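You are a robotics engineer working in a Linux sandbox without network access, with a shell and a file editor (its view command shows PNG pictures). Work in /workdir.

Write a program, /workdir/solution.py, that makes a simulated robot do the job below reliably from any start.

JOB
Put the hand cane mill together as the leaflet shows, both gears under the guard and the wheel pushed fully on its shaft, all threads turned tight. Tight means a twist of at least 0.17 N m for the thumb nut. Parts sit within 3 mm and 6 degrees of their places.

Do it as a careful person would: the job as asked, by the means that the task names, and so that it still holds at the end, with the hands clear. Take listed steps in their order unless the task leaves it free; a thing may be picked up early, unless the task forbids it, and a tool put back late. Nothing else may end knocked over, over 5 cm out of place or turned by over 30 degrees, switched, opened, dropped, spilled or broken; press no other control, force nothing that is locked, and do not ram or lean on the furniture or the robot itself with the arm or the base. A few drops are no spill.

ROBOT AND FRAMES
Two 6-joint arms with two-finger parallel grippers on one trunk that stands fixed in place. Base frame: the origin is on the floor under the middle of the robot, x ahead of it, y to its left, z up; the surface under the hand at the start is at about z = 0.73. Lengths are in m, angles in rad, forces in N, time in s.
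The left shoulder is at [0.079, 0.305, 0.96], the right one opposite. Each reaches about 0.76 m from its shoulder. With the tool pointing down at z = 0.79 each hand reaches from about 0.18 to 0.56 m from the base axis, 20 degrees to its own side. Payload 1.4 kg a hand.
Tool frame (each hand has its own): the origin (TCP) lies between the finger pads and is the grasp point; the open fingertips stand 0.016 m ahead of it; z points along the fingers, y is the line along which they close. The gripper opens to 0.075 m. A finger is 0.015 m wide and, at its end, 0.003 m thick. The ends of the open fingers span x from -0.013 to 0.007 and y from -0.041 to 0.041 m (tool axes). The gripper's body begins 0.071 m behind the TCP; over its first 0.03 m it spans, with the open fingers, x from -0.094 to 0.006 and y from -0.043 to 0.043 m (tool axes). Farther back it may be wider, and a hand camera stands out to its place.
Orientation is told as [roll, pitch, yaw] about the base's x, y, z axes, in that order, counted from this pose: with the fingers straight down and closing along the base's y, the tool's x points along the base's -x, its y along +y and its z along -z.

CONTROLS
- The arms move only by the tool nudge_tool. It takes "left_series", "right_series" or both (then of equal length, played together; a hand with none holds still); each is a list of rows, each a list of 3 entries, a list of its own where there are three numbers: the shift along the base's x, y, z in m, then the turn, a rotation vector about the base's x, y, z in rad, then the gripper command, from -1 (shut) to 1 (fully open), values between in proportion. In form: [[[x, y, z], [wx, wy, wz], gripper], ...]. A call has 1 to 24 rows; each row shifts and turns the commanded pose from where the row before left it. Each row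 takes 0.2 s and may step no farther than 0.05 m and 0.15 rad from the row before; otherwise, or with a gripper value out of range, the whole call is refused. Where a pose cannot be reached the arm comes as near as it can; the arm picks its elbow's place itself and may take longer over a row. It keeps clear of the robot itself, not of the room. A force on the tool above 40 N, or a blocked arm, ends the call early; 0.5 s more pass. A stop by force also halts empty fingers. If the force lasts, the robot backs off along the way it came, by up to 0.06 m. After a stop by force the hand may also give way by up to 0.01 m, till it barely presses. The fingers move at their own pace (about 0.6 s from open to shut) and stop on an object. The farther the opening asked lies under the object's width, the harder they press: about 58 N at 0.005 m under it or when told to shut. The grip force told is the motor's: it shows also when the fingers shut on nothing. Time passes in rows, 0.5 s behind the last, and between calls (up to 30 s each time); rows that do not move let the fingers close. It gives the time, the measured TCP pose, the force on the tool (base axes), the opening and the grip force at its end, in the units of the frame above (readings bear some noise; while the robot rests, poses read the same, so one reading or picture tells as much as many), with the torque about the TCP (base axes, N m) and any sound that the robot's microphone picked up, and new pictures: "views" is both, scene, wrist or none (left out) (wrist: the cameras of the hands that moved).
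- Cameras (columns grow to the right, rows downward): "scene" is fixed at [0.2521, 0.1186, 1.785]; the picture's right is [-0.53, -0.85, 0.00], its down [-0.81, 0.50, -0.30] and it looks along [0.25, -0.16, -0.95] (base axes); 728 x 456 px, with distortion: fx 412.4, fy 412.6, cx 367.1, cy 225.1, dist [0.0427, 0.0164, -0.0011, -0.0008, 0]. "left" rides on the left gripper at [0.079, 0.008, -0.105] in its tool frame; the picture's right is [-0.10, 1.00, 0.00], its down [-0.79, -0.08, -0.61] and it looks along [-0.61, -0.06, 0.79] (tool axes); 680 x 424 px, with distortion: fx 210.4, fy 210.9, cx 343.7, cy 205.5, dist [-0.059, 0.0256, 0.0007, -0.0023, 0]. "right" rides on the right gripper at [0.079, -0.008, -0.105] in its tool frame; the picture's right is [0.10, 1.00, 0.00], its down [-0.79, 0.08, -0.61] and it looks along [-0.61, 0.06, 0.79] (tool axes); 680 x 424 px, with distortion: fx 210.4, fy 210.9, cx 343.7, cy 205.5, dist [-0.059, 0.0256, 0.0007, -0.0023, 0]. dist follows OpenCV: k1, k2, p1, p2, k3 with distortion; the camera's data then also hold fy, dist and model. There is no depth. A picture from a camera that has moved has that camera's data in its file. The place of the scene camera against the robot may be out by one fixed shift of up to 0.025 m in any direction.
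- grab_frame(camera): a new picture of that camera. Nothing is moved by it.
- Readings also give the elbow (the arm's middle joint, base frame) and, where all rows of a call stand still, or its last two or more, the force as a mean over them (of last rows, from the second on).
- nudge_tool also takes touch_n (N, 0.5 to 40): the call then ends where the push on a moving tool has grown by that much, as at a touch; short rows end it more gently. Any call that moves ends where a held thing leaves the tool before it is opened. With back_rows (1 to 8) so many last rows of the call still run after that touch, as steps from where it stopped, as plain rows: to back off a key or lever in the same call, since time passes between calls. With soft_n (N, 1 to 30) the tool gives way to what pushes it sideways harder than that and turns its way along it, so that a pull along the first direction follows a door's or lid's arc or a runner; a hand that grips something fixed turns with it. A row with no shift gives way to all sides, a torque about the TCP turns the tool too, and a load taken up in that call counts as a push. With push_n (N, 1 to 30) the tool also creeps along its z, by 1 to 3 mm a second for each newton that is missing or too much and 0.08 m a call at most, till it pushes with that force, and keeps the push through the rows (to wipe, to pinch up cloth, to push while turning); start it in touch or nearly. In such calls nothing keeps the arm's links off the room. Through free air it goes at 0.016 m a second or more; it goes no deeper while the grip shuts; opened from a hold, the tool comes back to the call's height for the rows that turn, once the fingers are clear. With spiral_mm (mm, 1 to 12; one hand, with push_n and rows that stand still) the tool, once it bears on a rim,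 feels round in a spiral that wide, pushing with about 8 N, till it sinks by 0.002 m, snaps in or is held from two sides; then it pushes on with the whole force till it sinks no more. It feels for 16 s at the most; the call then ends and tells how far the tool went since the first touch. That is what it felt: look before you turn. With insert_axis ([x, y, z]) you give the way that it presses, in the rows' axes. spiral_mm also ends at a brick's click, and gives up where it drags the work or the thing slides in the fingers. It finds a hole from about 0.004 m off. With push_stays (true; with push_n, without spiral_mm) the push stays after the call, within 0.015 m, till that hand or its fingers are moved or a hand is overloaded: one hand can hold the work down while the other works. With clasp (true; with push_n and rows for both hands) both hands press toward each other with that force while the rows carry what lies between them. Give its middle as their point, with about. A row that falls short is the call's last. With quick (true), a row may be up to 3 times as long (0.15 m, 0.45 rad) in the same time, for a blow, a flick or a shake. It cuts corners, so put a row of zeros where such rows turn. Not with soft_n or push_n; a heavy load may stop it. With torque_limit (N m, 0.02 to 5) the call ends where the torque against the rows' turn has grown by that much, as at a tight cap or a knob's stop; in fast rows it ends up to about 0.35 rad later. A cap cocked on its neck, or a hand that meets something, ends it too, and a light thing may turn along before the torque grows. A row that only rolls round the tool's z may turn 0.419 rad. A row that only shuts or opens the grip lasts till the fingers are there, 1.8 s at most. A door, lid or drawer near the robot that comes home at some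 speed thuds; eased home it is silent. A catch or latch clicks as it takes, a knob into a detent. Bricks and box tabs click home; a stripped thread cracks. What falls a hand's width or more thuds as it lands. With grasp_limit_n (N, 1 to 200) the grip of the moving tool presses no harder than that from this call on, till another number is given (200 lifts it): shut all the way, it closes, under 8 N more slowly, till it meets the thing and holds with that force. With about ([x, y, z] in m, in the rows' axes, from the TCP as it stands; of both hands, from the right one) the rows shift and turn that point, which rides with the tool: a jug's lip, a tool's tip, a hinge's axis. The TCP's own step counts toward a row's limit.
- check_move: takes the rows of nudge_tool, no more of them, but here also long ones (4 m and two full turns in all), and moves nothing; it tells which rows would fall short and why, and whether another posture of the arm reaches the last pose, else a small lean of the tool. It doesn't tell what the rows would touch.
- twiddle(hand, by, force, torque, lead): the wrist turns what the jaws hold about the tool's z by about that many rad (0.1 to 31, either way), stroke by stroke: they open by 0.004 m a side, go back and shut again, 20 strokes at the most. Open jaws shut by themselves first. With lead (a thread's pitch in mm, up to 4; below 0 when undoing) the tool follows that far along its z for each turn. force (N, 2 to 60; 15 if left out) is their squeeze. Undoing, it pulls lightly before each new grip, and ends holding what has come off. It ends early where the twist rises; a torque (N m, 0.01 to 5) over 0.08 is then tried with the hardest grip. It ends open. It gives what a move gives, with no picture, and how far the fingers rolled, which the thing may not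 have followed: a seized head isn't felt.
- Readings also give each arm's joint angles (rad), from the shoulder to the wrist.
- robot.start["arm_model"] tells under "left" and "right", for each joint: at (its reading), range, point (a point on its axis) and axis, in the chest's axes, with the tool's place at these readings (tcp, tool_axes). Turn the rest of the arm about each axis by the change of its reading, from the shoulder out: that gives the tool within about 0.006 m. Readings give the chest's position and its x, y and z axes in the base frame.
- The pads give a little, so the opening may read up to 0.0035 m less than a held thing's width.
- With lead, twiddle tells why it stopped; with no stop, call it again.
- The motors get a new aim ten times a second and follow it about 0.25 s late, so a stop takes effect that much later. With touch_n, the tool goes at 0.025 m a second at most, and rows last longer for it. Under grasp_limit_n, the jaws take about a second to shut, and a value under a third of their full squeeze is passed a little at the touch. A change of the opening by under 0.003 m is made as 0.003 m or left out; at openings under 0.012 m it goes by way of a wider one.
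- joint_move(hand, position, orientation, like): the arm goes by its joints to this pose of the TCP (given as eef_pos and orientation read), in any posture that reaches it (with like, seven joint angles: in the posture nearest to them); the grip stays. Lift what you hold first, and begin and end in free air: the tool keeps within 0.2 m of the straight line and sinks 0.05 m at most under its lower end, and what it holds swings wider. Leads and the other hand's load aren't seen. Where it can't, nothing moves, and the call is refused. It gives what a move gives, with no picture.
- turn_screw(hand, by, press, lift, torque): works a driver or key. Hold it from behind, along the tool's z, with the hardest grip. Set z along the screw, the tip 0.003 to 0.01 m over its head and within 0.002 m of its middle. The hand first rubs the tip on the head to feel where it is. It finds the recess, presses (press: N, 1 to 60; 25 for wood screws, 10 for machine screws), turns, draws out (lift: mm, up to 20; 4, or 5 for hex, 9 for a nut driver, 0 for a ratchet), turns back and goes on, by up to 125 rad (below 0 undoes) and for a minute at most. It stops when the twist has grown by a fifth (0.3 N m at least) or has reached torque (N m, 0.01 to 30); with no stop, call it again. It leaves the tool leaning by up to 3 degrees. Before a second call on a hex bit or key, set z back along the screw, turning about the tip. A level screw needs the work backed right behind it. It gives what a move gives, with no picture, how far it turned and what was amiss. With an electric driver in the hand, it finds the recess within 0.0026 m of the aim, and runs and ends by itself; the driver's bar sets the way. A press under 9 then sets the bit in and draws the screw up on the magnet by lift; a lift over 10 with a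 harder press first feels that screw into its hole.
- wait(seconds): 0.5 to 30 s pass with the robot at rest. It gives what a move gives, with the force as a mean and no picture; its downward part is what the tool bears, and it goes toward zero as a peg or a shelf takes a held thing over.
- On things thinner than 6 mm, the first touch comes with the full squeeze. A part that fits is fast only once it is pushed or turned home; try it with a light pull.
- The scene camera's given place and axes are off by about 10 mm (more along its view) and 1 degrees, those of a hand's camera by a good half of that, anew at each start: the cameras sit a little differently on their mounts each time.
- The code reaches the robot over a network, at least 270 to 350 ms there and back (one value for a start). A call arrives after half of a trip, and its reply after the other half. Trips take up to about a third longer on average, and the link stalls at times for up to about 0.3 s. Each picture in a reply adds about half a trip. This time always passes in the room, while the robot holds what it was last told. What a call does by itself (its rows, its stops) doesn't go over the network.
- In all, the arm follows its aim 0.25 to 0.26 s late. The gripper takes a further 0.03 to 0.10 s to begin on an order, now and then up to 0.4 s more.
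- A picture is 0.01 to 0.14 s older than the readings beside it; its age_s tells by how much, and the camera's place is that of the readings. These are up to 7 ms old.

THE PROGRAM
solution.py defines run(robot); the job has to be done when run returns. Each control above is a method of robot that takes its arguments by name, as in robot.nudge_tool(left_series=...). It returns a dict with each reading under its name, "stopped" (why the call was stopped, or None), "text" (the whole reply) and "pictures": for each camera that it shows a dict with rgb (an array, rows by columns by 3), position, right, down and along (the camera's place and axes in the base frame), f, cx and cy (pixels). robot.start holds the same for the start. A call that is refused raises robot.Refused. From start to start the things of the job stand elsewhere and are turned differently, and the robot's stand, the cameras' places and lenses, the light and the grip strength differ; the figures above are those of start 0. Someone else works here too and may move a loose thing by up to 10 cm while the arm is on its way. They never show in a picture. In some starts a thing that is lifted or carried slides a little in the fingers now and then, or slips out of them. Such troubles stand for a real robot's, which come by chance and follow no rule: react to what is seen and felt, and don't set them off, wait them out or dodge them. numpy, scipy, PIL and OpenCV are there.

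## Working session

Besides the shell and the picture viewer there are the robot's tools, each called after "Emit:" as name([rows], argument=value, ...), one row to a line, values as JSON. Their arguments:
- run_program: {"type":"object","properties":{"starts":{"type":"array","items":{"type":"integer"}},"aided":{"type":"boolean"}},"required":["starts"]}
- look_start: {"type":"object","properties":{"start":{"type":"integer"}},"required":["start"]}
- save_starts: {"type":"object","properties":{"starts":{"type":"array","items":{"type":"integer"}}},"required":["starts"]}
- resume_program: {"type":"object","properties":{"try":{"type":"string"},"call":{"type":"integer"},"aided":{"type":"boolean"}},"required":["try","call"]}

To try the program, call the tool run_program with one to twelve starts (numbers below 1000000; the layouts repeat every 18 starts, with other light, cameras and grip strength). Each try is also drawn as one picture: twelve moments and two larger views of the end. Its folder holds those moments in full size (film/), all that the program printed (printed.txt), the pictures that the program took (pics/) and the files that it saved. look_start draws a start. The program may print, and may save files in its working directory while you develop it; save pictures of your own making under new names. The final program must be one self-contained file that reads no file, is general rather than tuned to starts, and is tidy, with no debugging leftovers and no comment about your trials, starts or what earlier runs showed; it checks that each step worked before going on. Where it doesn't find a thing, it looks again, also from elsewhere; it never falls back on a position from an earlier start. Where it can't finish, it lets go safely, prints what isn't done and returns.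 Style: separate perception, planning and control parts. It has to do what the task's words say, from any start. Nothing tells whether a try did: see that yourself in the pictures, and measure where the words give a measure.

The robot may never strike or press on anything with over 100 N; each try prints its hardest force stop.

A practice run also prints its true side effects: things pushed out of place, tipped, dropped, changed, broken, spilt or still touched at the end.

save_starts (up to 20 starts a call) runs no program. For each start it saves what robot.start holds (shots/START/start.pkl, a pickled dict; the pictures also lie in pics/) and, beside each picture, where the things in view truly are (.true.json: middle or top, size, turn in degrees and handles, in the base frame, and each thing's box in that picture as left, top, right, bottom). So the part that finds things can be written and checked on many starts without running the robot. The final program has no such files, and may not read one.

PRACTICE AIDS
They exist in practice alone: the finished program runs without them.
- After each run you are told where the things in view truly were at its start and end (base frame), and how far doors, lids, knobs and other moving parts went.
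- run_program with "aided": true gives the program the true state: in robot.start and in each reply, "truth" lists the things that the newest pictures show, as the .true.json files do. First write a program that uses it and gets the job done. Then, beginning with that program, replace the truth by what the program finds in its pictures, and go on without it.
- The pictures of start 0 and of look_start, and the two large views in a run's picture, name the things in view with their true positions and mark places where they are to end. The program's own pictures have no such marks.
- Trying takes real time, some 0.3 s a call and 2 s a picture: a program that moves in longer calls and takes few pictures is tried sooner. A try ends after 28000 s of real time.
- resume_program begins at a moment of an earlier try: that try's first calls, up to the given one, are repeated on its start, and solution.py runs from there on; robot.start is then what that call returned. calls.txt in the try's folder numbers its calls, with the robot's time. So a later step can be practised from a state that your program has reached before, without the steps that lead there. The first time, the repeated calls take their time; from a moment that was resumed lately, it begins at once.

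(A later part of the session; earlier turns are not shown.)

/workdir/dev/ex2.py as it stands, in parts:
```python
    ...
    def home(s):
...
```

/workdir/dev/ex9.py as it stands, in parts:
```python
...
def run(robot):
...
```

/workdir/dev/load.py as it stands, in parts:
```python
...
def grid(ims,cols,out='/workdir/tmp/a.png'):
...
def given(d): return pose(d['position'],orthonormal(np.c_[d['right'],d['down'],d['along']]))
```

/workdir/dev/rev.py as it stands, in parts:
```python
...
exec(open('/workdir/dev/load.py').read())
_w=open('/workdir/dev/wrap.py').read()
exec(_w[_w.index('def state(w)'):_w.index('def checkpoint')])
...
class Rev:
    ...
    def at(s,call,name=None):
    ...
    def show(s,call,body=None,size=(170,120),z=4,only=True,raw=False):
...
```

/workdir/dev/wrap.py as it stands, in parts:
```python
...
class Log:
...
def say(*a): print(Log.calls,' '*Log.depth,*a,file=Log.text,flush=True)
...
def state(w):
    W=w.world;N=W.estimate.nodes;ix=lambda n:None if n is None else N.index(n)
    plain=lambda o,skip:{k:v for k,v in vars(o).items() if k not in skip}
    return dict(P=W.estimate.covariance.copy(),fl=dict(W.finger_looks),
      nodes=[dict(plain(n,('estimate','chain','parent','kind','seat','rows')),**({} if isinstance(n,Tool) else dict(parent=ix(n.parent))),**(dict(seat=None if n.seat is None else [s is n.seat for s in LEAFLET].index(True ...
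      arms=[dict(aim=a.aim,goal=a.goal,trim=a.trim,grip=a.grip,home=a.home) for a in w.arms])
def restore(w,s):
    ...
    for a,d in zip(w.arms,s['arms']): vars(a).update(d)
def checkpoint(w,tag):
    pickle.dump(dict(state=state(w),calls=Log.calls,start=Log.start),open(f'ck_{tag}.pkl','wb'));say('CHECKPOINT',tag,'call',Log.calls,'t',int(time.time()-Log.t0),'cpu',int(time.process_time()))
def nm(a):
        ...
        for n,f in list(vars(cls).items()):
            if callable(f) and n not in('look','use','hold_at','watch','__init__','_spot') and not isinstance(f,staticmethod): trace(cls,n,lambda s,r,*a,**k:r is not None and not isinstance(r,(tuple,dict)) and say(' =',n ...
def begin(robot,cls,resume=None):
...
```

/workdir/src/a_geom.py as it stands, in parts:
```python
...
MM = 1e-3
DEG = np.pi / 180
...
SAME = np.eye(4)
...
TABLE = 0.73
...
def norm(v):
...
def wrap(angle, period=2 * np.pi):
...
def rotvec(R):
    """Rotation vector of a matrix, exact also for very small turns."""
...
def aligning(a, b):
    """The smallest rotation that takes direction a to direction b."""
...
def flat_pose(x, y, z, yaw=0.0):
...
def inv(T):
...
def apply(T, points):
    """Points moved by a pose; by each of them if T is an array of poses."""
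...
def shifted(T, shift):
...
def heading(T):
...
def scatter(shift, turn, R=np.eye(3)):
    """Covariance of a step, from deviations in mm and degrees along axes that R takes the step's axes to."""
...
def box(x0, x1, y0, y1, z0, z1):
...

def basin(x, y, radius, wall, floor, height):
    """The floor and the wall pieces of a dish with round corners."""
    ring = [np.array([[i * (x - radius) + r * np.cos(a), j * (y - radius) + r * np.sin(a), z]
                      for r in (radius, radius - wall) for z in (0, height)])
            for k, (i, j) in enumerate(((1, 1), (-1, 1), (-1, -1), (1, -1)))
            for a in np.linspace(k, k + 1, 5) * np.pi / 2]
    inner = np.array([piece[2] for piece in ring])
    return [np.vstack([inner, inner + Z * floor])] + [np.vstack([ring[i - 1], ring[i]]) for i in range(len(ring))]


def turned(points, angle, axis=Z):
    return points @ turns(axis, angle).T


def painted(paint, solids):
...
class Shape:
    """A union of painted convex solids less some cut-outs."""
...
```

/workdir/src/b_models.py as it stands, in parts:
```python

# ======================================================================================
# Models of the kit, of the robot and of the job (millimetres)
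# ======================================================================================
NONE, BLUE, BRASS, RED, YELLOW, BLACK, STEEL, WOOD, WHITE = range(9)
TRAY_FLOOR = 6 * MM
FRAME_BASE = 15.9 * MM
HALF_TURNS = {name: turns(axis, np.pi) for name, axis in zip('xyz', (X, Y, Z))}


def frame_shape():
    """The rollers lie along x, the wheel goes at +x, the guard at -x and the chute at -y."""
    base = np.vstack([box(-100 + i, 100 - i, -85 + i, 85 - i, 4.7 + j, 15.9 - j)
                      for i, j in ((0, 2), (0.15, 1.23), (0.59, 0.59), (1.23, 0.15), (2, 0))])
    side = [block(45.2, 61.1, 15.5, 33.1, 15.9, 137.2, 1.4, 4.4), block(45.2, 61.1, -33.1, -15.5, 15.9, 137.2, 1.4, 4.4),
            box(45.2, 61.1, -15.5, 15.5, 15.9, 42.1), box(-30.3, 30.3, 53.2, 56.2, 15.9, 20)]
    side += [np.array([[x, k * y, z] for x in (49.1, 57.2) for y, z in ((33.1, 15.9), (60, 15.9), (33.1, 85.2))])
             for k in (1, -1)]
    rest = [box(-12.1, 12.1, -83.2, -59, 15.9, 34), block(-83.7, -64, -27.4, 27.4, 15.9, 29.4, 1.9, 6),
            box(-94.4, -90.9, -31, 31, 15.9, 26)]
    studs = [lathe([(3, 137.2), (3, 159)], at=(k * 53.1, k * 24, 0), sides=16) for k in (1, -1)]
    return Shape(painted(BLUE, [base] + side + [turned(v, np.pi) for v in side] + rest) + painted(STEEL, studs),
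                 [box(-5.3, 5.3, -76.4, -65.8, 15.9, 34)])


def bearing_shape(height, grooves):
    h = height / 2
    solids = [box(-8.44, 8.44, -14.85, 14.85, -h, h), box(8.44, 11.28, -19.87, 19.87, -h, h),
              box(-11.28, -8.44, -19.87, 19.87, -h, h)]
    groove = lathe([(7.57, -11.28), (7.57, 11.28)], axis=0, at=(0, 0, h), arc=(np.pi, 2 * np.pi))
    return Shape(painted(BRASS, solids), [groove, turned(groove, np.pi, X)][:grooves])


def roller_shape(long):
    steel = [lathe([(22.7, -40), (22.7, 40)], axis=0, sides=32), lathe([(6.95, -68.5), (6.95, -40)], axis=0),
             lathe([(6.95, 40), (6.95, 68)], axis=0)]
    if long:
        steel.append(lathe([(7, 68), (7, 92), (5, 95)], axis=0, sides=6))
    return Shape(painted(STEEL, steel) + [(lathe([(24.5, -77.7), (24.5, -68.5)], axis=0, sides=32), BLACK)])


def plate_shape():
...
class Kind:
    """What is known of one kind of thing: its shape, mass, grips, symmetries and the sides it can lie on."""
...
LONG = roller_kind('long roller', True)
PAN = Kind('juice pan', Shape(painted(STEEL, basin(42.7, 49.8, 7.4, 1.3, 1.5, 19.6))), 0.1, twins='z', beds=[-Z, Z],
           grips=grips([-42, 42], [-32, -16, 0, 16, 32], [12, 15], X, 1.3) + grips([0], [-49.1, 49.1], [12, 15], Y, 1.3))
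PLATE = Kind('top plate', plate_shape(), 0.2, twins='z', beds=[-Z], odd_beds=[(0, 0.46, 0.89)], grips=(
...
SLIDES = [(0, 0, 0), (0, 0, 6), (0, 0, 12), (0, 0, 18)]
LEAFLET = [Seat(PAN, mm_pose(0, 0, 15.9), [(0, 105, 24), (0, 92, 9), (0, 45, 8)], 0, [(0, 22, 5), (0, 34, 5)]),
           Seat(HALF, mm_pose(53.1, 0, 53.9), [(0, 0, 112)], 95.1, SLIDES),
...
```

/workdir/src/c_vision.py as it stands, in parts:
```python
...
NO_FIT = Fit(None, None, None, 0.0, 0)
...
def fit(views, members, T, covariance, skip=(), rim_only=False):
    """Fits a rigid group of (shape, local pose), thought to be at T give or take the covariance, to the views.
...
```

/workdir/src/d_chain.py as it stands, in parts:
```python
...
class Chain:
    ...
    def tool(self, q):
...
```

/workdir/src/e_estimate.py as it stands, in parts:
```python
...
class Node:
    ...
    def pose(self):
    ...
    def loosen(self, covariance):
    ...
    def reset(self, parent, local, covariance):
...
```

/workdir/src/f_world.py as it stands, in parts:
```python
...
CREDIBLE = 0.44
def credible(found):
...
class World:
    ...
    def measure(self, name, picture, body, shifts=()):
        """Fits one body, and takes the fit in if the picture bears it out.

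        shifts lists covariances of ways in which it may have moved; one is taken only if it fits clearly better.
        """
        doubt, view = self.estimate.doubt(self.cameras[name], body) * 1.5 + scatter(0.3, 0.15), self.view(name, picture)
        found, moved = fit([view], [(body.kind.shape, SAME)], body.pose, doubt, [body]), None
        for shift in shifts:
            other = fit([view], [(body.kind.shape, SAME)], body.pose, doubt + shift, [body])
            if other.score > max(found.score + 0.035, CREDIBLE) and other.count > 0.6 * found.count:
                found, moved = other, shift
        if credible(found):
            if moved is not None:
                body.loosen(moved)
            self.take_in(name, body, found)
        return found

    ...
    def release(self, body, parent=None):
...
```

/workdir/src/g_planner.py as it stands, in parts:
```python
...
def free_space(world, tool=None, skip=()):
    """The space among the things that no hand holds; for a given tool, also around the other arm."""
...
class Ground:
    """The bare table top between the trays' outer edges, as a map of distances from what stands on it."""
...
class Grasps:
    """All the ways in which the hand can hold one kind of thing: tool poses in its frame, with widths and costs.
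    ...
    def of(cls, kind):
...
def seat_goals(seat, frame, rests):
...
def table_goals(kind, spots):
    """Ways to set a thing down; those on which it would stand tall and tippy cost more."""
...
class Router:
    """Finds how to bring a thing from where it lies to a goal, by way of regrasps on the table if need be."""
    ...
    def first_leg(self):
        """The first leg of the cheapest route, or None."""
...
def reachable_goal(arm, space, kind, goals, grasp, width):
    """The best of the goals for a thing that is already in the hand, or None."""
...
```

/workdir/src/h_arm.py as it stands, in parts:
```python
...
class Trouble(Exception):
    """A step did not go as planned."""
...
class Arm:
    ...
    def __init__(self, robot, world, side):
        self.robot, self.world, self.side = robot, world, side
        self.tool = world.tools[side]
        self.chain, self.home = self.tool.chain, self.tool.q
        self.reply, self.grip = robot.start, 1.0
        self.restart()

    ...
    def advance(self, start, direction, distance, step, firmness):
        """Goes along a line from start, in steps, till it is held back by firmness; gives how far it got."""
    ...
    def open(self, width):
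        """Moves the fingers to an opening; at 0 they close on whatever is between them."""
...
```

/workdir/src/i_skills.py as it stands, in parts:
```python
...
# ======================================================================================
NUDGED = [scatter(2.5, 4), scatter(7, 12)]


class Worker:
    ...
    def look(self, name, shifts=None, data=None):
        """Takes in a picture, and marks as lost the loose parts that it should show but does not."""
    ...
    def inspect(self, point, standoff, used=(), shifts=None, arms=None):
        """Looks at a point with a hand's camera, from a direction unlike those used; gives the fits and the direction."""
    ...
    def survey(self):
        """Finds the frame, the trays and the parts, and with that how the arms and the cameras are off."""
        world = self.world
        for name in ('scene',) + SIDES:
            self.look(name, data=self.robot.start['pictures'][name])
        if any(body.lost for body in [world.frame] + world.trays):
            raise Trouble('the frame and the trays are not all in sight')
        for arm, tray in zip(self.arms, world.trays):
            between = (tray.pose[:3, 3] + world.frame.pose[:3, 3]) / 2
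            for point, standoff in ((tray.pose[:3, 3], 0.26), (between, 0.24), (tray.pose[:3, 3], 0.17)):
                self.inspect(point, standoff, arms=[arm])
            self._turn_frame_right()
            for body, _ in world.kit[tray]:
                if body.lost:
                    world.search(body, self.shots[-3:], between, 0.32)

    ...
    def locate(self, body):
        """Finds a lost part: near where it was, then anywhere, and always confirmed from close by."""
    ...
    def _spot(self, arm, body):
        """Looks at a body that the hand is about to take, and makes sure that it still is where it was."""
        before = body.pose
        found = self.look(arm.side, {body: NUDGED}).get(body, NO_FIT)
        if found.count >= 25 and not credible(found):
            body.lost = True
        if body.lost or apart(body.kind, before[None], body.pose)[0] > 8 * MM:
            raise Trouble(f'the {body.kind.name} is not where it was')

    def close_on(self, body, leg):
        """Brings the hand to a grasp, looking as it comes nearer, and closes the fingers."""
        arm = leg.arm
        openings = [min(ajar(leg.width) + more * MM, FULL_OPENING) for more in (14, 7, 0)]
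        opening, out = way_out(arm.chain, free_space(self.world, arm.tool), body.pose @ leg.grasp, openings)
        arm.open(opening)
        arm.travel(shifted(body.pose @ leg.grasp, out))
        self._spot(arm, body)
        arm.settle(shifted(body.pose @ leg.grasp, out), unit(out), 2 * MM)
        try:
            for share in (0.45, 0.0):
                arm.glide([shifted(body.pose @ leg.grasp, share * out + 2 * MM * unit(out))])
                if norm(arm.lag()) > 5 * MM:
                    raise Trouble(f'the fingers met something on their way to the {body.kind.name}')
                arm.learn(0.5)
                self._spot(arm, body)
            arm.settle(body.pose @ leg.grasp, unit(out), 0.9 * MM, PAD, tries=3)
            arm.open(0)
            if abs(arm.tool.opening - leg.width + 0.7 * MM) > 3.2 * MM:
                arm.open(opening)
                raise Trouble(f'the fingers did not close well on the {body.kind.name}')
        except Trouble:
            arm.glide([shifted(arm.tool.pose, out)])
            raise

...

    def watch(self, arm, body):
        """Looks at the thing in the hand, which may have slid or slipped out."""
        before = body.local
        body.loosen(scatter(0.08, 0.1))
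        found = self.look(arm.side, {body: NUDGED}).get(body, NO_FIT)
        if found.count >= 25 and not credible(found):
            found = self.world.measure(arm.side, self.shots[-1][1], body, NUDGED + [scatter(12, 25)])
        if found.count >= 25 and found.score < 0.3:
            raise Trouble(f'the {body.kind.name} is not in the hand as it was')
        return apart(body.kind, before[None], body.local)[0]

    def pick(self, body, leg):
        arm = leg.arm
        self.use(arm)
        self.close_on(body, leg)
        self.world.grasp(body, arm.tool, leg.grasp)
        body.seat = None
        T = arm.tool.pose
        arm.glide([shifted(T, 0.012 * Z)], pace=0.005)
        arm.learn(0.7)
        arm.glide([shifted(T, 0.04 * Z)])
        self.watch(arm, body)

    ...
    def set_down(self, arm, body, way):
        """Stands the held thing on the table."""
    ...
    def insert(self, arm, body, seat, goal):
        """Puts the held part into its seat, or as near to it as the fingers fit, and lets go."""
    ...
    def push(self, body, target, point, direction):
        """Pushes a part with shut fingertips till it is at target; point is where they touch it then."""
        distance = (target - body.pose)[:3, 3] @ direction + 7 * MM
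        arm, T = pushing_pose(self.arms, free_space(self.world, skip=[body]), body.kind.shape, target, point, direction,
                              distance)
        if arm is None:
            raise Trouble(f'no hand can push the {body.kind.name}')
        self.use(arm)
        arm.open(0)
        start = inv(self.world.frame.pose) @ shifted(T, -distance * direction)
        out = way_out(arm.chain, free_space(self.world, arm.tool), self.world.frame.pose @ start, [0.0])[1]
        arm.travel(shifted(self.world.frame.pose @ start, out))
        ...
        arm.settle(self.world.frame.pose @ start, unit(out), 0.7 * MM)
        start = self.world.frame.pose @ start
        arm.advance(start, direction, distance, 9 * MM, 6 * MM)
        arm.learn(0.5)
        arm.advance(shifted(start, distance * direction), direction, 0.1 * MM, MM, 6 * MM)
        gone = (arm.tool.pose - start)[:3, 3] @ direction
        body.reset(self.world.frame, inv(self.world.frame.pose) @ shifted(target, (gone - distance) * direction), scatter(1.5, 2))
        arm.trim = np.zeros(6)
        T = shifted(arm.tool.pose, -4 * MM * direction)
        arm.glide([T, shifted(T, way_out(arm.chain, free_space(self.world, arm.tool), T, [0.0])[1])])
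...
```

View /workdir/tmp/a.png

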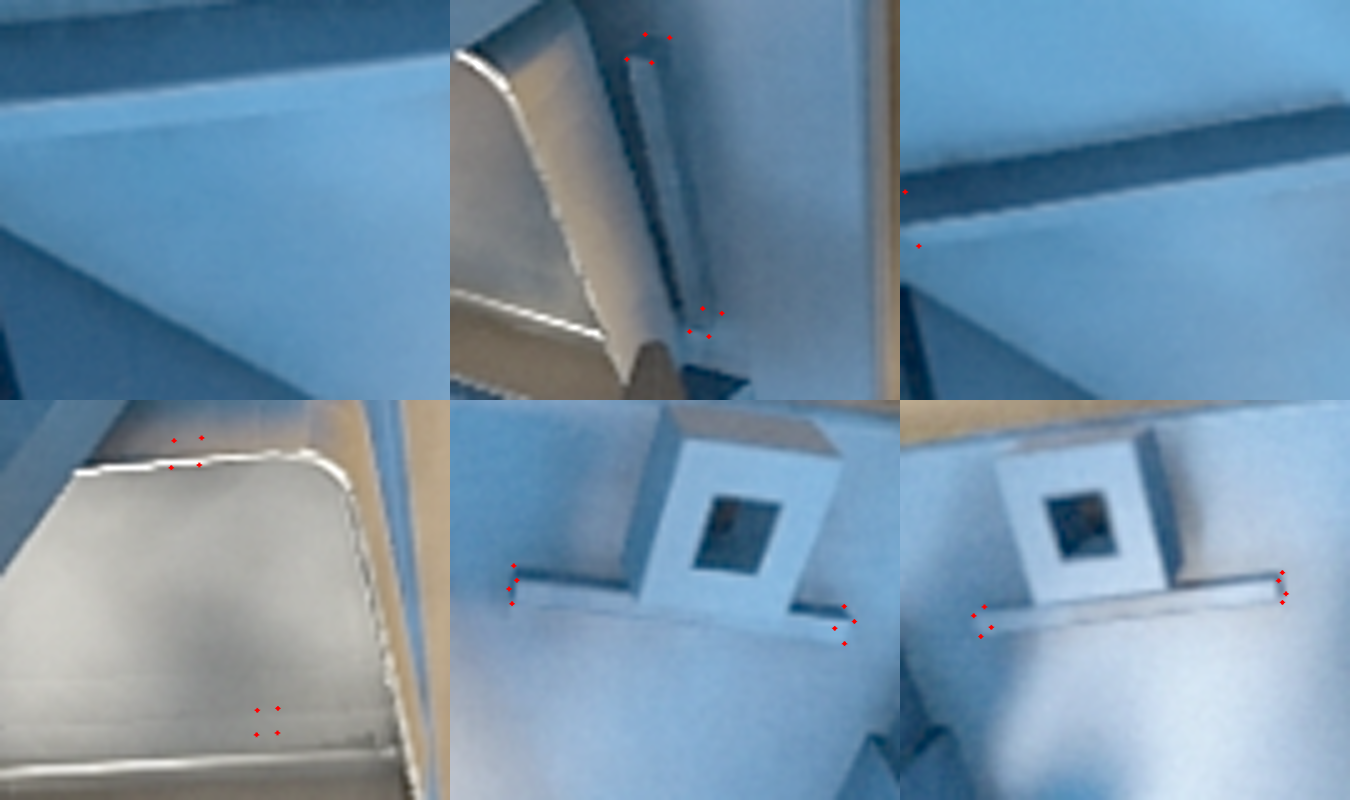

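```bash
cd /workdir && python - <<'E'
import re
def sub(f,a,b,n=1):
    s=open(f).read();assert a in s,(f,a);open(f,'w').write(s.replace(a,b,n))
sub('src/b_models.py','box(-30.3, 30.3, 53.2, 56.2, 15.9, 20)','box(-30.1, 30.1, 51.7, 55.8, 15.9, 21.9)')
sub('src/b_models.py','[(0, 105, 24), (0, 92, 9), (0, 45, 8)], 0, [(0, 22, 5), (0, 34, 5)])','[(0, 105, 24), (0, 92, 12), (0, 45, 11)], 0, [(0, 22, 8), (0, 34, 8)])')
sub('src/f_world.py','''            if other.score > max(found.score + 0.035, CREDIBLE) and other.count > 0.6 * found.count:
''','''            if (credible(other) and other.count > 0.6 * found.count
                    and other.score > found.score + 0.025 + 5 / other.count):
''')
sub('dev/wrap.py',"n not in('look','use','hold_at','watch','__init__','_spot')","n not in('look','use','goals','spots','choose','watch','__init__','_spot','holder')")
sub('dev/wrap.py',"not isinstance(r,(tuple,dict)) and say(' =',nm(r) or r)","not isinstance(r,(tuple,dict,list)) and not callable(r) and say(' =',nm(r) or r)")
E
cat > tmp/t.py <<'E'
exec(open('/workdir/dev/rev.py').read())
r=Rev('011_start1')
ims=[r.show(c,8,(220,150),3,raw=k) for c in (59,65,76) for k in (0,1)]
grid(ims,2)
for c in (59,65,72):
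    r.at(c);b=r.W.bodies[8];t=[t for t in r.row['truth'] if t['name']=='juice pan'][0];print(apply(b.pose,b.kind.shape.middle)*1e3,heading(b.pose)/DEG,b.pose[2,:3],t)
E
python tmp/t.py
```

```text
[618.33 424.81 746.13] -86.07440468978517 [ 0.01 -0.    1.  ] {'name': 'juice pan', 'centre': [0.623, 0.415, 0.746], 'size': [0.085, 0.1, 0.02], 'yaw': -87.0, 'tilt': 0, 'foot_top_z': [0.736, 0.756]}
[617.59 424.81 746.16] -86.07971915465605 [0.01 0.   1.  ] {'name': 'juice pan', 'centre': [0.623, 0.415, 0.746], 'size': [0.085, 0.1, 0.02], 'yaw': -87.0, 'tilt': 0, 'foot_top_z': [0.736, 0.756]}
[617.96 428.68 781.41] -87.77627410425781 [-0.02  0.01  1.  ] {'name': 'juice pan', 'centre': [0.623, 0.415, 0.782], 'size': [0.085, 0.1, 0.02], 'yaw': -87.0, 'tilt': 0, 'foot_top_z': [0.772, 0.792]}
```

View /workdir/tmp/a.png

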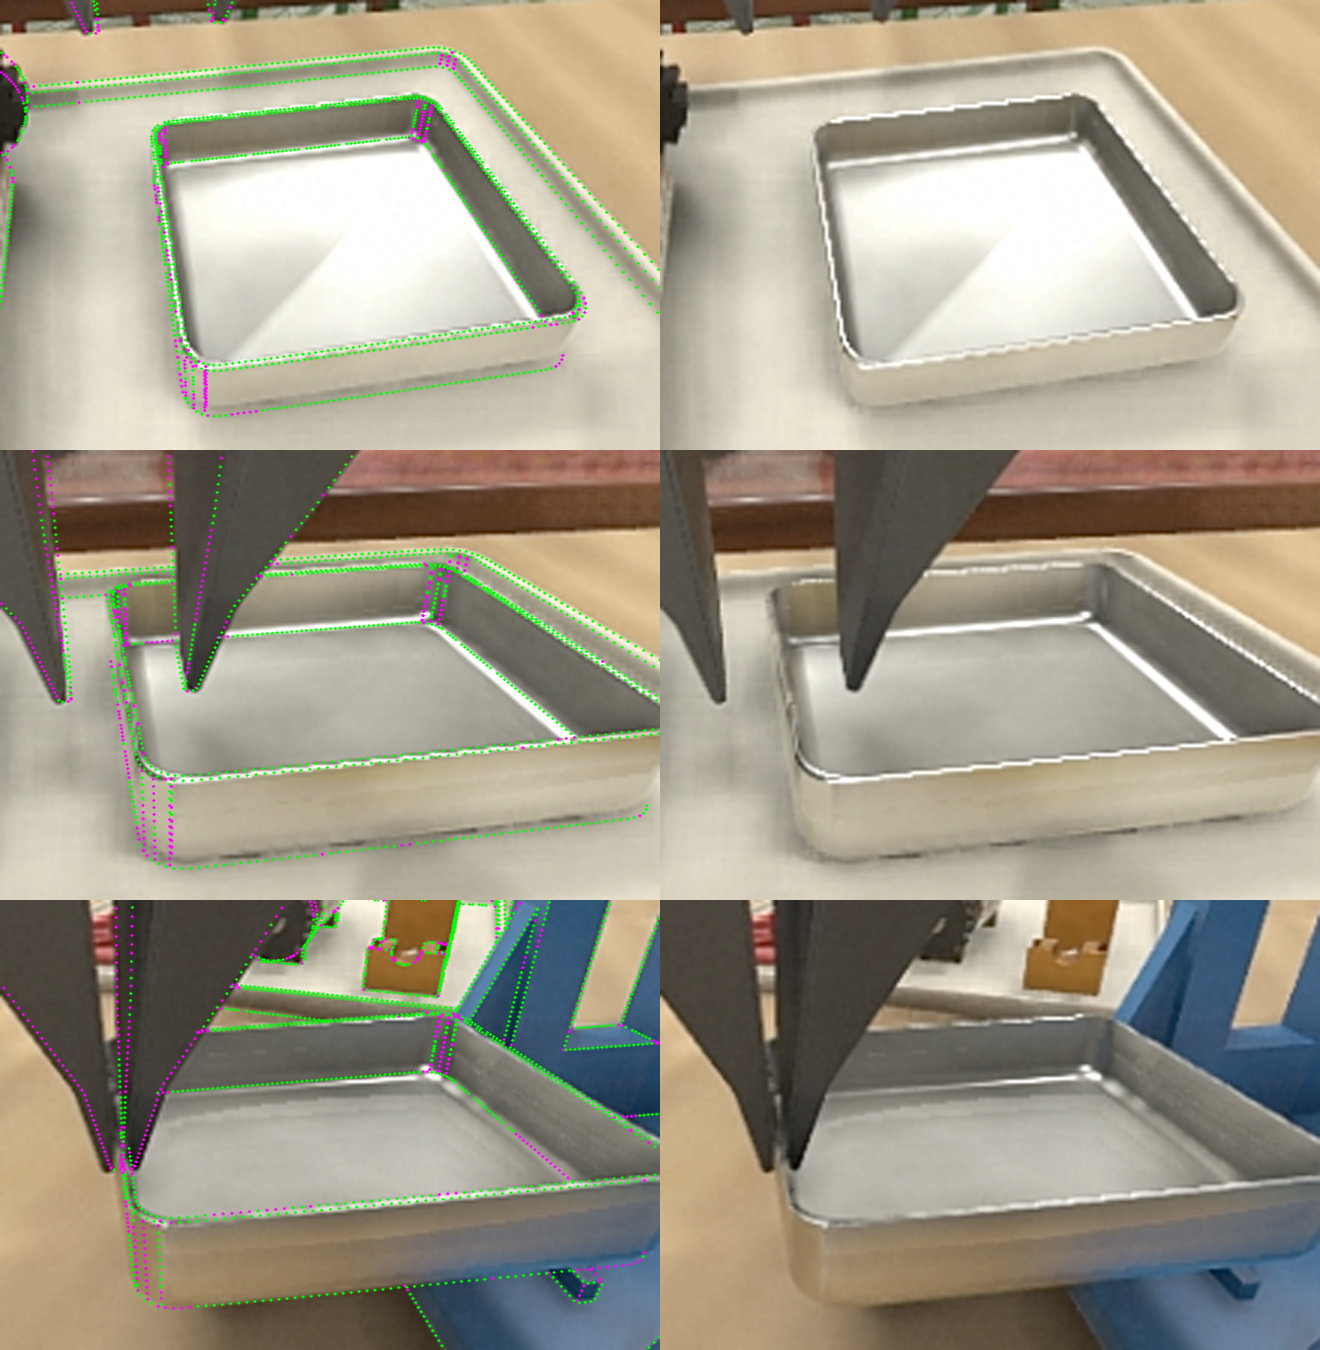

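```bash
cd /workdir && cat > tmp/t.py <<'E'
exec(open('/workdir/dev/rev.py').read())
def basin2(x, y, radius, wall, floor, height, fillet):
    bend = np.linspace(0, np.pi / 2, 5)
    section = [(radius - fillet * (1 - np.sin(b)), fillet * (1 - np.cos(b))) for b in bend] + [(radius, height), (radius - wall, height)]
    ring = [np.array([[i * (x - radius) + r * np.cos(a), j * (y - radius) + r * np.sin(a), z] for r, z in section])
            for k, (i, j) in enumerate(((1, 1), (-1, 1), (-1, -1), (1, -1)))
            for a in np.linspace(k, k + 1, 5) * np.pi / 2]
    inner = np.array([piece[0] for piece in ring])
    return [np.vstack([inner, inner + Z * floor])] + [np.vstack([ring[i - 1], ring[i]]) for i in range(len(ring))]
V=[]
for run,calls in (('011_start1',(3,8,59,63,65)),('011_start3',(3,8,104,109))):
    r=Rev(run)
    for c in calls:
        v=r.at(c);b=r.W.bodies[8];tr=r.W.bodies[1];V.append((v,b,b.pose,tr.pose,run,c))
def test(sh):
    out=[]
    for v,b,T,tr,run,c in V:
        f=fit([v],[(sh,SAME)],T,scatter(2.5,1.2),[b]);L=inv(tr)@f.pose;out.append([f.score*100,*(L[:3,3]*1e3),L[0,2]/DEG,L[1,2]/DEG,heading(L)/DEG])
    return np.array(out)
print(test(PAN.shape))
for x,y,h in ((42.5,50,20),):
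  for f in (1.5,2.5,3.5,4.5,6):
    for fl in (1.5,3):
        o=test(Shape(painted(STEEL,basin2(x,y,7.4,1.3,fl,h,f))));print(f,fl,o.mean(0),o.std(0))
E
python tmp/t.py
```

```text
[[ 71.99 -64.61  82.61   4.41  -1.55  -0.    -0.88]
 [ 66.59 -65.2   81.79   5.15  -0.78  -0.02  -0.41]
 [ 68.79 -65.47  80.34   5.72  -0.31   0.27   0.48]
 [ 67.72 -65.19  80.04   6.25  -0.73   0.36   0.08]
 [ 69.48 -65.64  80.15   6.03  -0.12  -0.63  -0.59]
 [ 65.69 -65.51  82.83   3.71  -1.09   0.04  -0.42]
 [ 63.84 -66.26  83.65   3.59  -0.86  -0.46  -0.26]
 [ 64.81 -65.25  79.8    6.3   -0.97  -0.6   -1.1 ]
 [ 65.69 -65.65  80.19   5.62  -0.19  -0.43  -0.53]]
1.5 1.5 [ 64.16 -65.87  81.39   4.47  -0.38  -0.21  -0.25] [2.39 0.52 1.1  0.74 0.38 0.25 0.5 ]
1.5 3 [ 64.76 -65.7   81.2    4.57  -0.45   0.08  -0.16] [2.45 0.58 1.28 0.89 0.45 0.25 0.43]
2.5 1.5 [ 68.67 -66.48  81.82   3.99   0.03  -0.07  -0.01] [4.43 0.61 1.28 0.98 0.28 0.51 0.42]
2.5 3 [ 68.79 -66.39  82.1    3.97  -0.    -0.18   0.03] [3.99 0.56 1.51 1.08 0.31 0.25 0.28]
3.5 1.5 [ 68.84 -66.55  82.13   3.94   0.22  -0.22  -0.1 ] [4.34 0.73 1.51 1.02 0.36 0.35 0.34]
3.5 3 [ 69.16 -66.37  82.03   4.16   0.03  -0.32  -0.12] [3.98 0.64 1.46 1.07 0.28 0.31 0.27]
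4.5 1.5 [ 68.18 -66.06  81.52   4.61   0.05  -0.2   -0.09] [4.38 0.81 1.87 1.32 0.4  0.32 0.33]
4.5 3 [ 68.97 -66.11  81.6    4.48  -0.    -0.18  -0.07] [4.38 0.89 1.9  1.4  0.51 0.45 0.37]
6 1.5 [ 66.94 -65.39  80.68   5.31  -0.43   0.03  -0.49] [5.01 0.91 1.86 1.44 0.61 0.66 0.6 ]
6 3 [ 67.4  -65.22  80.6    5.65  -0.52  -0.23  -0.43] [4.76 0.99 1.39 1.45 0.55 0.62 0.44]
```

```bash
cd /workdir && python - <<'E'
s=open('tmp/t.py').read()
s=s[:s.index('print(test(PAN.shape))')]+'''
for x,y,h,rad,w in ((42.5,50,20,7.4,1.3),(42.5,50,20,6,1.3),(42.5,50,20,8.5,1.3),(42.2,49.6,20,7.4,1.3),(42.5,50,20,7.4,1.8),(42.5,50,19,7.4,1.3),(42.5,50,20,7.4,.8),(42.5,49.5,19.5,7.4,1.3)):
    o=test(Shape(painted(STEEL,basin2(x,y,rad,w,2.5,h,3.3))));print(x,y,h,rad,w,o.mean(0),o.std(0))
    if (x,h,rad,w)==(42.5,20,7.4,1.3):print(o)
for v,b,T,tr,run,c in V: print(run,c,(inv(T)@v.camera)[:3,3]*1e3)
'''
open('tmp/t.py','w').write(s)
E
python tmp/t.py
```

```text
42.5 50 20 7.4 1.3 [ 69.33 -66.43  82.17   4.01   0.03  -0.39  -0.09] [4.07 0.49 1.36 0.99 0.38 0.35 0.32]
[[ 68.64 -65.51  83.07   3.6    0.07  -0.06   0.08]
 [ 66.75 -67.14  84.77   2.2    0.55  -0.16   0.19]
 [ 75.47 -66.95  81.27   3.91  -0.64  -0.51   0.1 ]
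 [ 73.11 -66.39  80.63   4.88  -0.53  -0.5   -0.16]
 [ 72.15 -66.54  80.94   5.05   0.15  -1.17  -0.85]
 [ 69.05 -66.4   83.     3.16   0.41   0.09   0.14]
 [ 60.44 -66.84  83.45   3.17  -0.03  -0.24   0.17]
 [ 68.04 -66.17  81.58   5.16  -0.01  -0.63  -0.29]
 [ 70.36 -65.88  80.85   4.94   0.27  -0.34  -0.17]]
42.5 50 20 6 1.3 [ 69.91 -66.56  82.27   3.9    0.25  -0.41   0.09] [4.02 0.65 1.27 0.82 0.48 0.42 0.36]
42.5 50 20 8.5 1.3 [ 69.93 -66.16  81.8    4.49   0.09  -0.19  -0.03] [2.67 0.47 1.43 1.01 0.39 0.23 0.32]
42.2 49.6 20 7.4 1.3 [ 70.97 -66.07  81.54   4.8    0.32  -0.47  -0.17] [3.04 0.51 1.3  0.86 0.31 0.24 0.29]
42.5 50 20 7.4 1.8 [ 67.27 -66.27  81.75   4.51   0.14  -0.58  -0.05] [4.04 0.29 1.14 0.74 0.33 0.33 0.33]
42.5 50 19 7.4 1.3 [ 69.6  -66.24  81.97   5.1    0.02  -0.17   0.01] [4.56 0.5  1.59 1.16 0.25 0.24 0.24]
42.5 50 20 7.4 0.8 [ 70.15 -66.54  82.48   3.7   -0.08  -0.24   0.03] [4.14 0.61 1.52 1.17 0.32 0.44 0.48]
42.5 49.5 19.5 7.4 1.3 [ 71.86 -66.15  81.83   4.9   -0.15  -0.66  -0.39] [3.95 0.47 1.41 0.95 0.29 0.27 0.34]
011_start1 3 [  76.45 -286.67  305.49]
011_start1 8 [  89.03 -233.26  233.14]
011_start1 59 [121.7  -58.31 163.22]
011_start1 63 [120.55 -57.48 118.22]
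011_start1 65 [120.67 -57.38  85.01]
011_start3 3 [  85.98 -282.35  312.63]
011_start3 8 [  98.41 -229.74  239.84]
011_start3 104 [  34.1  -147.06   99.62]
011_start3 109 [  30.94 -146.     81.71]
```

```bash
cd /workdir && python - <<'E'
def sub(f,a,b,n=1):
    s=open(f).read();assert a in s,(f,a);open(f,'w').write(s.replace(a,b,n))
def cut(f,a,b,new):
    s=open(f).read();i=s.index(a);j=s.index(b,i) if b else len(s);open(f,'w').write(s[:i]+new+s[j:])
cut('src/a_geom.py','def basin(','def turned(','''def basin(x, y, radius, wall, floor, height, fillet=0.0):
    """The floor and the wall pieces of a dish with round corners, and with a round heel if a fillet is given."""
    heel = [(radius - fillet * (1 - np.sin(a)), fillet * (1 - np.cos(a))) for a in np.linspace(0, np.pi / 2, 5)]
    section = (heel if fillet else [(radius - wall, 0), (radius, 0)]) + [(radius, height), (radius - wall, height)]
    ring = [np.array([[i * (x - radius) + r * np.cos(a), j * (y - radius) + r * np.sin(a), z] for r, z in section])
            for k, (i, j) in enumerate(((1, 1), (-1, 1), (-1, -1), (1, -1)))
            for a in np.linspace(k, k + 1, 5) * np.pi / 2]
    inner = np.array([piece[0] for piece in ring])
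    return [np.vstack([inner, inner + Z * floor])] + [np.vstack([ring[i - 1], ring[i]]) for i in range(len(ring))]


''')
sub('src/b_models.py','''PAN = Kind('juice pan', Shape(painted(STEEL, basin(42.7, 49.8, 7.4, 1.3, 1.5, 19.6))), 0.1, twins='z', beds=[-Z, Z],
           grips=grips([-42, 42], [-32, -16, 0, 16, 32], [12, 15], X, 1.3) + grips([0], [-49.1, 49.1], [12, 15], Y, 1.3))''',
'''PAN = Kind('juice pan', Shape(painted(STEEL, basin(42.2, 49.5, 8, 1.3, 2.5, 19.4, 3.3))), 0.1, twins='z', beds=[-Z, Z],
           grips=grips([-41.3, 41.3], [-32, -16, 0, 16, 32], [12, 15], X, 2) + grips([0], [-48.6, 48.6], [12, 15], Y, 2))''')
# skills
f='src/i_skills.py'
sub(f,'NUDGED = [scatter(2.5, 4), scatter(7, 12)]\n','''def nudges(body):
    """The ways in which a thing may have been pushed along what it stands on."""
    return [scatter((s, s, 0.3), (0.3, 0.3, a), body.pose[:3, :3]) for s, a in ((2.5, 4), (7, 12))]


def slips(body):
    """The ways in which a held thing may have slid between the fingers."""
    return [scatter((s, 0.1 * s, s), (0.3 * a, a, 0.3 * a), body.local[:3, :3]) for s, a in ((1.5, 2.5), (5, 9))]
''')
sub(f,"found = self.look(arm.side, {body: NUDGED}).get(body, NO_FIT)\n        if found.count >= 25 and not credible(found):\n            body.lost = True","found = self.look(arm.side, {body: nudges(body)}).get(body, NO_FIT)\n        if found.count >= 40 and not credible(found):\n            body.lost = True")
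sub(f,"if abs(arm.tool.opening - leg.width + 0.7 * MM) > 3.2 * MM:","if abs(arm.tool.opening - leg.width + 0.7 * MM) > 3.2 * MM or arm.tool.opening < 0.8 * MM:")
cut(f,'    def watch(','    def pick(','''    def holder(self, body):
        return next(arm for arm in self.arms if arm.tool is body.parent)

    def watch(self, arm, body):
        """Looks at the thing in the hand, which may have slid or slipped out."""
        if arm.tool.opening < arm.held_width / 2:
            raise Trouble(f'the {body.kind.name} has slipped out')
        body.loosen(scatter(0.08, 0.1))
        found = self.look(arm.side, {body: slips(body)}).get(body, NO_FIT)
        if found.count >= 25 and not credible(found):
            wider = [scatter((s, 3, s), (6, a, 6), body.local[:3, :3]) for s in (6, 12) for a in (15, 35)]
            found = self.world.measure(arm.side, self.shots[-1][1], body, wider)
        if found.count >= 25 and found.score < 0.3:
            body.lost = True
            raise Trouble(f'the {body.kind.name} is not in the hand as it was')

''')
sub(f,"        body.seat = None\n        T = arm.tool.pose","        body.seat, arm.held_width = None, arm.tool.opening\n        T = arm.tool.pose")
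sub(f,"self.look(arm.side, {body: NUDGED})\n\n    def bring","self.look(arm.side, {body: [scatter(3, 4)] + nudges(body)})\n\n    def bring")
sub('src/h_arm.py',"self.reply, self.grip = robot.start, 1.0","self.reply, self.grip, self.held_width = robot.start, 1.0, 0.0")
cut(f,"        start = self.world.frame.pose @ start\n        arm.advance(start, direction, distance, 9","        arm.trim = np.zeros(6)\n        T = shifted(arm.tool.pose, -4",'''        start = self.world.frame.pose @ start
        gone = arm.advance(start, direction, distance - 3 * MM, 9 * MM, 7 * MM)
        arm.advance(shifted(start, gone * direction), direction, distance - gone + 9 * MM, 4 * MM, 7 * MM)
        gone = min((arm.tool.pose - start)[:3, 3] @ direction, distance)
        body.reset(self.world.frame, inv(self.world.frame.pose) @ shifted(target, (gone - distance) * direction), scatter(1.5, 2))
''')
open('src/j_job.py','w').write('''

# ======================================================================================
# The job
# ======================================================================================
def deviation(body, seat):
    """The nearest like pose of a seat, and a part's shift and turn from it, in the frame's axes."""
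    kind, T = body.kind, inv(body.estimate.frame.pose) @ body.pose
    rests = seat.pose @ kind.twins
    rest = rests[np.argmax(np.einsum('kij,ij->k', rests[:, :3, :3], T[:3, :3]))]
    if kind.spin is not None:
        rest = pose(rest[:3, 3], aligning(T[:3, :3] @ kind.spin, rest[:3, :3] @ kind.spin) @ T[:3, :3])
    return rest, apply(T, kind.shape.middle) - apply(rest, kind.shape.middle), norm(rotvec(rest[:3, :3].T @ T[:3, :3]))


class Job(Worker):
    """Goes through the leaflet, step by step."""

    def choose(self, seat):
        """The spare part that best suits a seat: the right way up, and on the seat's side."""
        world = self.world
        side = np.sign((world.frame.pose[:3, :3] @ seat.pose[:3, 3])[1])
        spare = [body for body in world.parts if body.kind is seat.kind and not body.seat]
        return max(spare, key=lambda body: body.pose[2, 2] * seat.pose[2, 2] + side * body.pose[1, 3])

    def goals(self, seat, rests):
        return seat_goals(seat, self.world.frame.pose, seat.pose @ rests)

    def spots(self, body):
        return Ground(free_space(self.world, skip=[body]), self.world.trays).spots(body.kind.shape.radius)

    def fetch(self, body, seat, tried):
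        """Picks a part up with the first grasp of its best route to the seat, and gives that leg's goal."""
        poses = Grasps.of(body.kind).poses
        shunned = sum(1.5 * np.exp(-(norm((poses - grasp)[:, :3].reshape(-1, 12)) / 0.6) ** 2) for grasp in tried)
        leg = Router(self.arms, free_space(self.world, skip=[body]), body.kind, body.pose, self.goals(seat, SAME[None]),
                     self.spots(body), shunned).first_leg()
        if leg is None:
            raise Trouble(f'there is no way to bring the {body.kind.name} to its seat')
        tried.append(leg.grasp)
        self.pick(body, leg)
        return leg.goal

    def deliver(self, body, seat, planned):
        """Takes the held part to the planned goal or, if the grasp has changed too much, to the next best."""
        arm, kind = self.holder(body), body.kind
        space, grasp = free_space(self.world, skip=[body]), inv(body.local)
        for goals in (planned, self.goals(seat, kind.twins) if planned else [], table_goals(kind, self.spots(body))):
            goal = reachable_goal(arm, space, kind, goals, grasp, arm.held_width)
            if goal and goal.rest is not None:
                return self.insert(arm, body, seat, goal)
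            if goal:
                return self.set_down(arm, body, goal.way)
        body.lost = True

    def offset(self, body, seat):
        """How far a part that has been put in is from its seat, seen from the hand or else from elsewhere."""
        shifts = {body: [scatter(1.5, 2), scatter((1, 1, 7), 2, body.local[:3, :3]), scatter(6, 8)]}
        arm = min(self.arms, key=lambda arm: norm((arm.tool.pose - body.pose)[:3, 3]))
        found, used = self.look(arm.side, shifts).get(body, NO_FIT), []
        while not (credible(found) and found.count > 40) and len(used) < 2:
            fits, ray = self.inspect(apply(body.pose, body.kind.shape.middle), 0.09, used, shifts)
            found = fits.get(body, NO_FIT)
            used.append(ray)
        if not credible(found):
            body.lost = True
            raise Trouble(f'the {body.kind.name} is not in its seat')
        return deviation(body, seat)

    def finish(self, body, seat):
        """Checks a part that has been put in, and pushes it home if it has stopped short. Tells whether it is home."""
        frame = self.world.frame
        for aside in (0, 1, -1, 0):
            rest, shift, turn = self.offset(body, seat)
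            say('OFFSET', body.kind.name, shift * 1e3, round(turn / DEG, 1))
            if norm(shift[:2]) < 2.6 * MM and shift[2] < 1.6 * MM and turn < 4 * DEG:
                return True
            if seat.kind is PAN and turn < 12 * DEG:
                side = np.sign(shift[1] if abs(shift[1]) > 4 * MM else -body.local[1, 2])
                point = rest[:3, 3] + np.array([18 * aside, 49 * side, 13]) * MM
                self.push(body, frame.pose @ shifted(rest, shift[0] * X), apply(frame.pose, point), -side * frame.pose[:3, 1])
            else:
                return False
        return False

    def recover(self):
        """After trouble: notes what has left the hands."""
        for body in self.world.parts:
            if body.held and self.holder(body).tool.opening < self.holder(body).held_width / 2:
                self.world.release(body)
                body.lost = True

    def install(self, seat):
        body, planned, tried = self.choose(seat), [], []
        for attempt in range(14):
            try:
                if body.held:
                    planned, goals = [], planned
                    self.deliver(body, seat, goals)
                elif body.lost:
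                    self.locate(body)
                elif body.parent is self.world.frame and self.finish(body, seat):
                    body.seat = seat
                    return
                else:
                    planned = [self.fetch(body, seat, tried)]
            except Trouble as trouble:
                print(trouble)
                self.recover()
        raise Trouble(f'the {body.kind.name} could not be put in')
''')
sub('src/j_job.py','def deviation(body, seat):','def deviation(frame, body, seat):');sub('src/j_job.py','body.estimate.frame.pose','frame.pose');sub('src/j_job.py','return deviation(body, seat)','return deviation(self.world.frame, body, seat)')
sub('dev/wrap.py',"def checkpoint(w,tag):","""def truth_rel(w):
    T=Log.truth or [];f=[t for t in T if t['name']=='cane mill frame']
    if not f: return ''
    f=f[0];TF=flat_pose(*f['centre'][:2],TABLE,f['yaw']*DEG)
    return ' '.join(f"{t['name'].split()[-2][:3]}{(apply(inv(TF),t['centre'])*1e3).round().astype(int)}t{t['tilt']}" for t in T if t is not f and norm(apply(inv(TF),t['centre'])[:2])<.11)+f" F{f['centre'][:2]}{f['yaw']}"
def checkpoint(w,tag):
    say('TRUTH',truth_rel(w))""")
sub('dev/wrap.py',"grip=a.grip,","grip=a.grip,held_width=a.held_width,")
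E
cat > dev/show.sh <<'E'
#!/bin/bash
# show.sh RUN [tail n] : condensed log
f=$(ls -d /workdir/runs/$1*|head -1)/log.txt
sed -E 's/(lef|rig)[0-9]:[0-9\/]+ //g; s/ +/ /g; s/\[ /[/g' $f | grep -Ev "${3:- > | look |close_on|withdraw| bring |let_go| offset | fetch | deliver | finish }" | cut -c1-${W:-170} | tail -${2:-60}
E
chmod +x dev/show.sh; python dev/build.py dev/wrap.py dev/ex9.py
```

```text
2444 lines
```

Emit:
run_program(starts=[1,3], aided=true)

```text
start 1: the program ran to its end; ended at 1418 s after 813 calls; force stops 0; side effects: none; picture: runs/012_start1/film.png
truly, at the start (base frame, m): cane mill frame middle [0.559, 0.022, 0.809], turned -63.0 degrees; juice pan middle [0.623, 0.415, 0.746], turned -87.0 degrees; half bearing middle [0.441, 0.239, 0.748], turned -87.0 degrees; double bearing middle [0.437, 0.304, 0.759], turned -87.0 degrees; half bearing middle [0.433, 0.369, 0.748], turned -87.0 degrees; half bearing middle [0.432, -0.196, 0.748], turned -91.0 degrees; double bearing middle [0.43, -0.261, 0.759], turned -91.0 degrees; half bearing middle [0.429, -0.326, 0.748], turned -91.0 degrees; short roller middle [0.511, 0.389, 0.767], turned -177.0 degrees; long roller middle [0.509, -0.29, 0.767], turned 179.0 degrees; gear guard middle [0.647, 0.28, 0.808], turned -87.0 degrees; mill top plate middle [0.621, -0.385, 0.747], turned -1.0 degrees; hand wheel middle [0.629, -0.242, 0.765], turned 59.0 degrees; feed chute middle [0.524, 0.246, 0.775], turned -87.0 degrees; thumb nut middle [0.429, 0.434, 0.749], turned -87.0 degrees; thumb nut middle [0.428, -0.391, 0.749], turned -91.0 degrees
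truly, at the end (base frame, m): cane mill frame middle [0.335, -0.002, 0.809], turned -63.0 degrees; juice pan middle [0.335, -0.005, 0.756], turned 117.0 degrees; double bearing middle [0.311, 0.045, 0.819], turned 118.0 degrees; half bearing middle [0.311, 0.044, 0.854], turned -63.0 degrees; half bearing middle [0.36, -0.05, 0.784], turned -63.0 degrees; double bearing middle [0.36, -0.05, 0.819], turned -63.0 degrees; half bearing middle [0.36, -0.05, 0.854], turned -62.0 degrees; short roller middle [0.333, 0.003, 0.796], turned 27.0 degrees; long roller middle [0.34, -0.009, 0.842], turned -153.0 degrees; gear guard middle [0.647, 0.28, 0.808], turned -87.0 degrees; mill top plate middle [0.336, -0.003, 0.878], turned 118.0 degrees; hand wheel middle [0.629, -0.242, 0.765], turned 59.0 degrees; feed chute middle [0.525, 0.246, 0.774], turned -87.0 degrees; thumb nut middle [0.429, 0.434, 0.749], turned -87.0 degrees; thumb nut middle [0.428, -0.391, 0.749], turned -91.0 degrees; second mill tray middle [0.543, -0.298, 0.749], turned -91.0 degrees
the fingers did not close well on the half bearing
the fingers did not close well on the half bearing
the right arm stopped: stopped in row 6 (right hand): the held thing left the tool; the commanded pose is now the measured one

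start 3: the program ran to its end; ended at 1247 s after 684 calls; force stops 0; side effects: none; picture: runs/012_start3/film.png
truly, at the start (base frame, m): cane mill frame middle [0.525, 0.016, 0.809], turned 70.0 degrees; juice pan middle [0.685, 0.405, 0.746], turned -90.0 degrees; half bearing middle [0.509, 0.172, 0.742], turned -93.0 degrees; double bearing middle [0.492, 0.305, 0.759], turned -90.0 degrees; half bearing middle [0.492, 0.37, 0.748], turned -90.0 degrees; half bearing middle [0.47, -0.202, 0.748], turned -86.0 degrees; double bearing middle [0.474, -0.266, 0.759], turned -86.0 degrees; half bearing middle [0.479, -0.331, 0.748], turned -86.0 degrees; short roller middle [0.571, 0.386, 0.767], turned 180.0 degrees; long roller middle [0.555, -0.288, 0.767], turned -176.0 degrees; gear guard middle [0.7, 0.268, 0.808], turned -90.0 degrees; mill top plate middle [0.676, -0.372, 0.747], turned 4.0 degrees; hand wheel middle [0.67, -0.229, 0.765], turned 64.0 degrees; feed chute middle [0.658, 0.207, 0.752], turned 105.0 degrees; thumb nut middle [0.492, 0.435, 0.749], turned -90.0 degrees; thumb nut middle [0.484, -0.396, 0.749], turned -86.0 degrees
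truly, at the end (base frame, m): cane mill frame middle [0.338, -0.005, 0.809], turned -61.0 degrees; juice pan middle [0.338, -0.007, 0.756], turned -61.0 degrees; half bearing middle [0.313, 0.042, 0.854], turned 119.0 degrees; half bearing middle [0.364, -0.051, 0.784], turned -61.0 degrees; double bearing middle [0.364, -0.051, 0.819], turned -62.0 degrees; half bearing middle [0.364, -0.051, 0.854], turned -62.0 degrees; long roller middle [0.342, -0.01, 0.842], turned -151.0 degrees; gear guard middle [0.7, 0.268, 0.808], turned -90.0 degrees; mill top plate middle [0.338, -0.005, 0.878], turned 119.0 degrees; hand wheel middle [0.67, -0.229, 0.765], turned 64.0 degrees; feed chute middle [0.658, 0.207, 0.752], turned 105.0 degrees; thumb nut middle [0.492, 0.435, 0.749], turned -90.0 degrees; thumb nut middle [0.484, -0.396, 0.749], turned -86.0 degrees; first mill tray middle [0.605, 0.34, 0.749], turned -90.0 degrees; second mill tray middle [0.59, -0.293, 0.749], turned -86.0 degrees; tea cup middle [0.48, 0.758, 0.771], turned 176.0 degrees
there is no way to bring the juice pan to its seat
```

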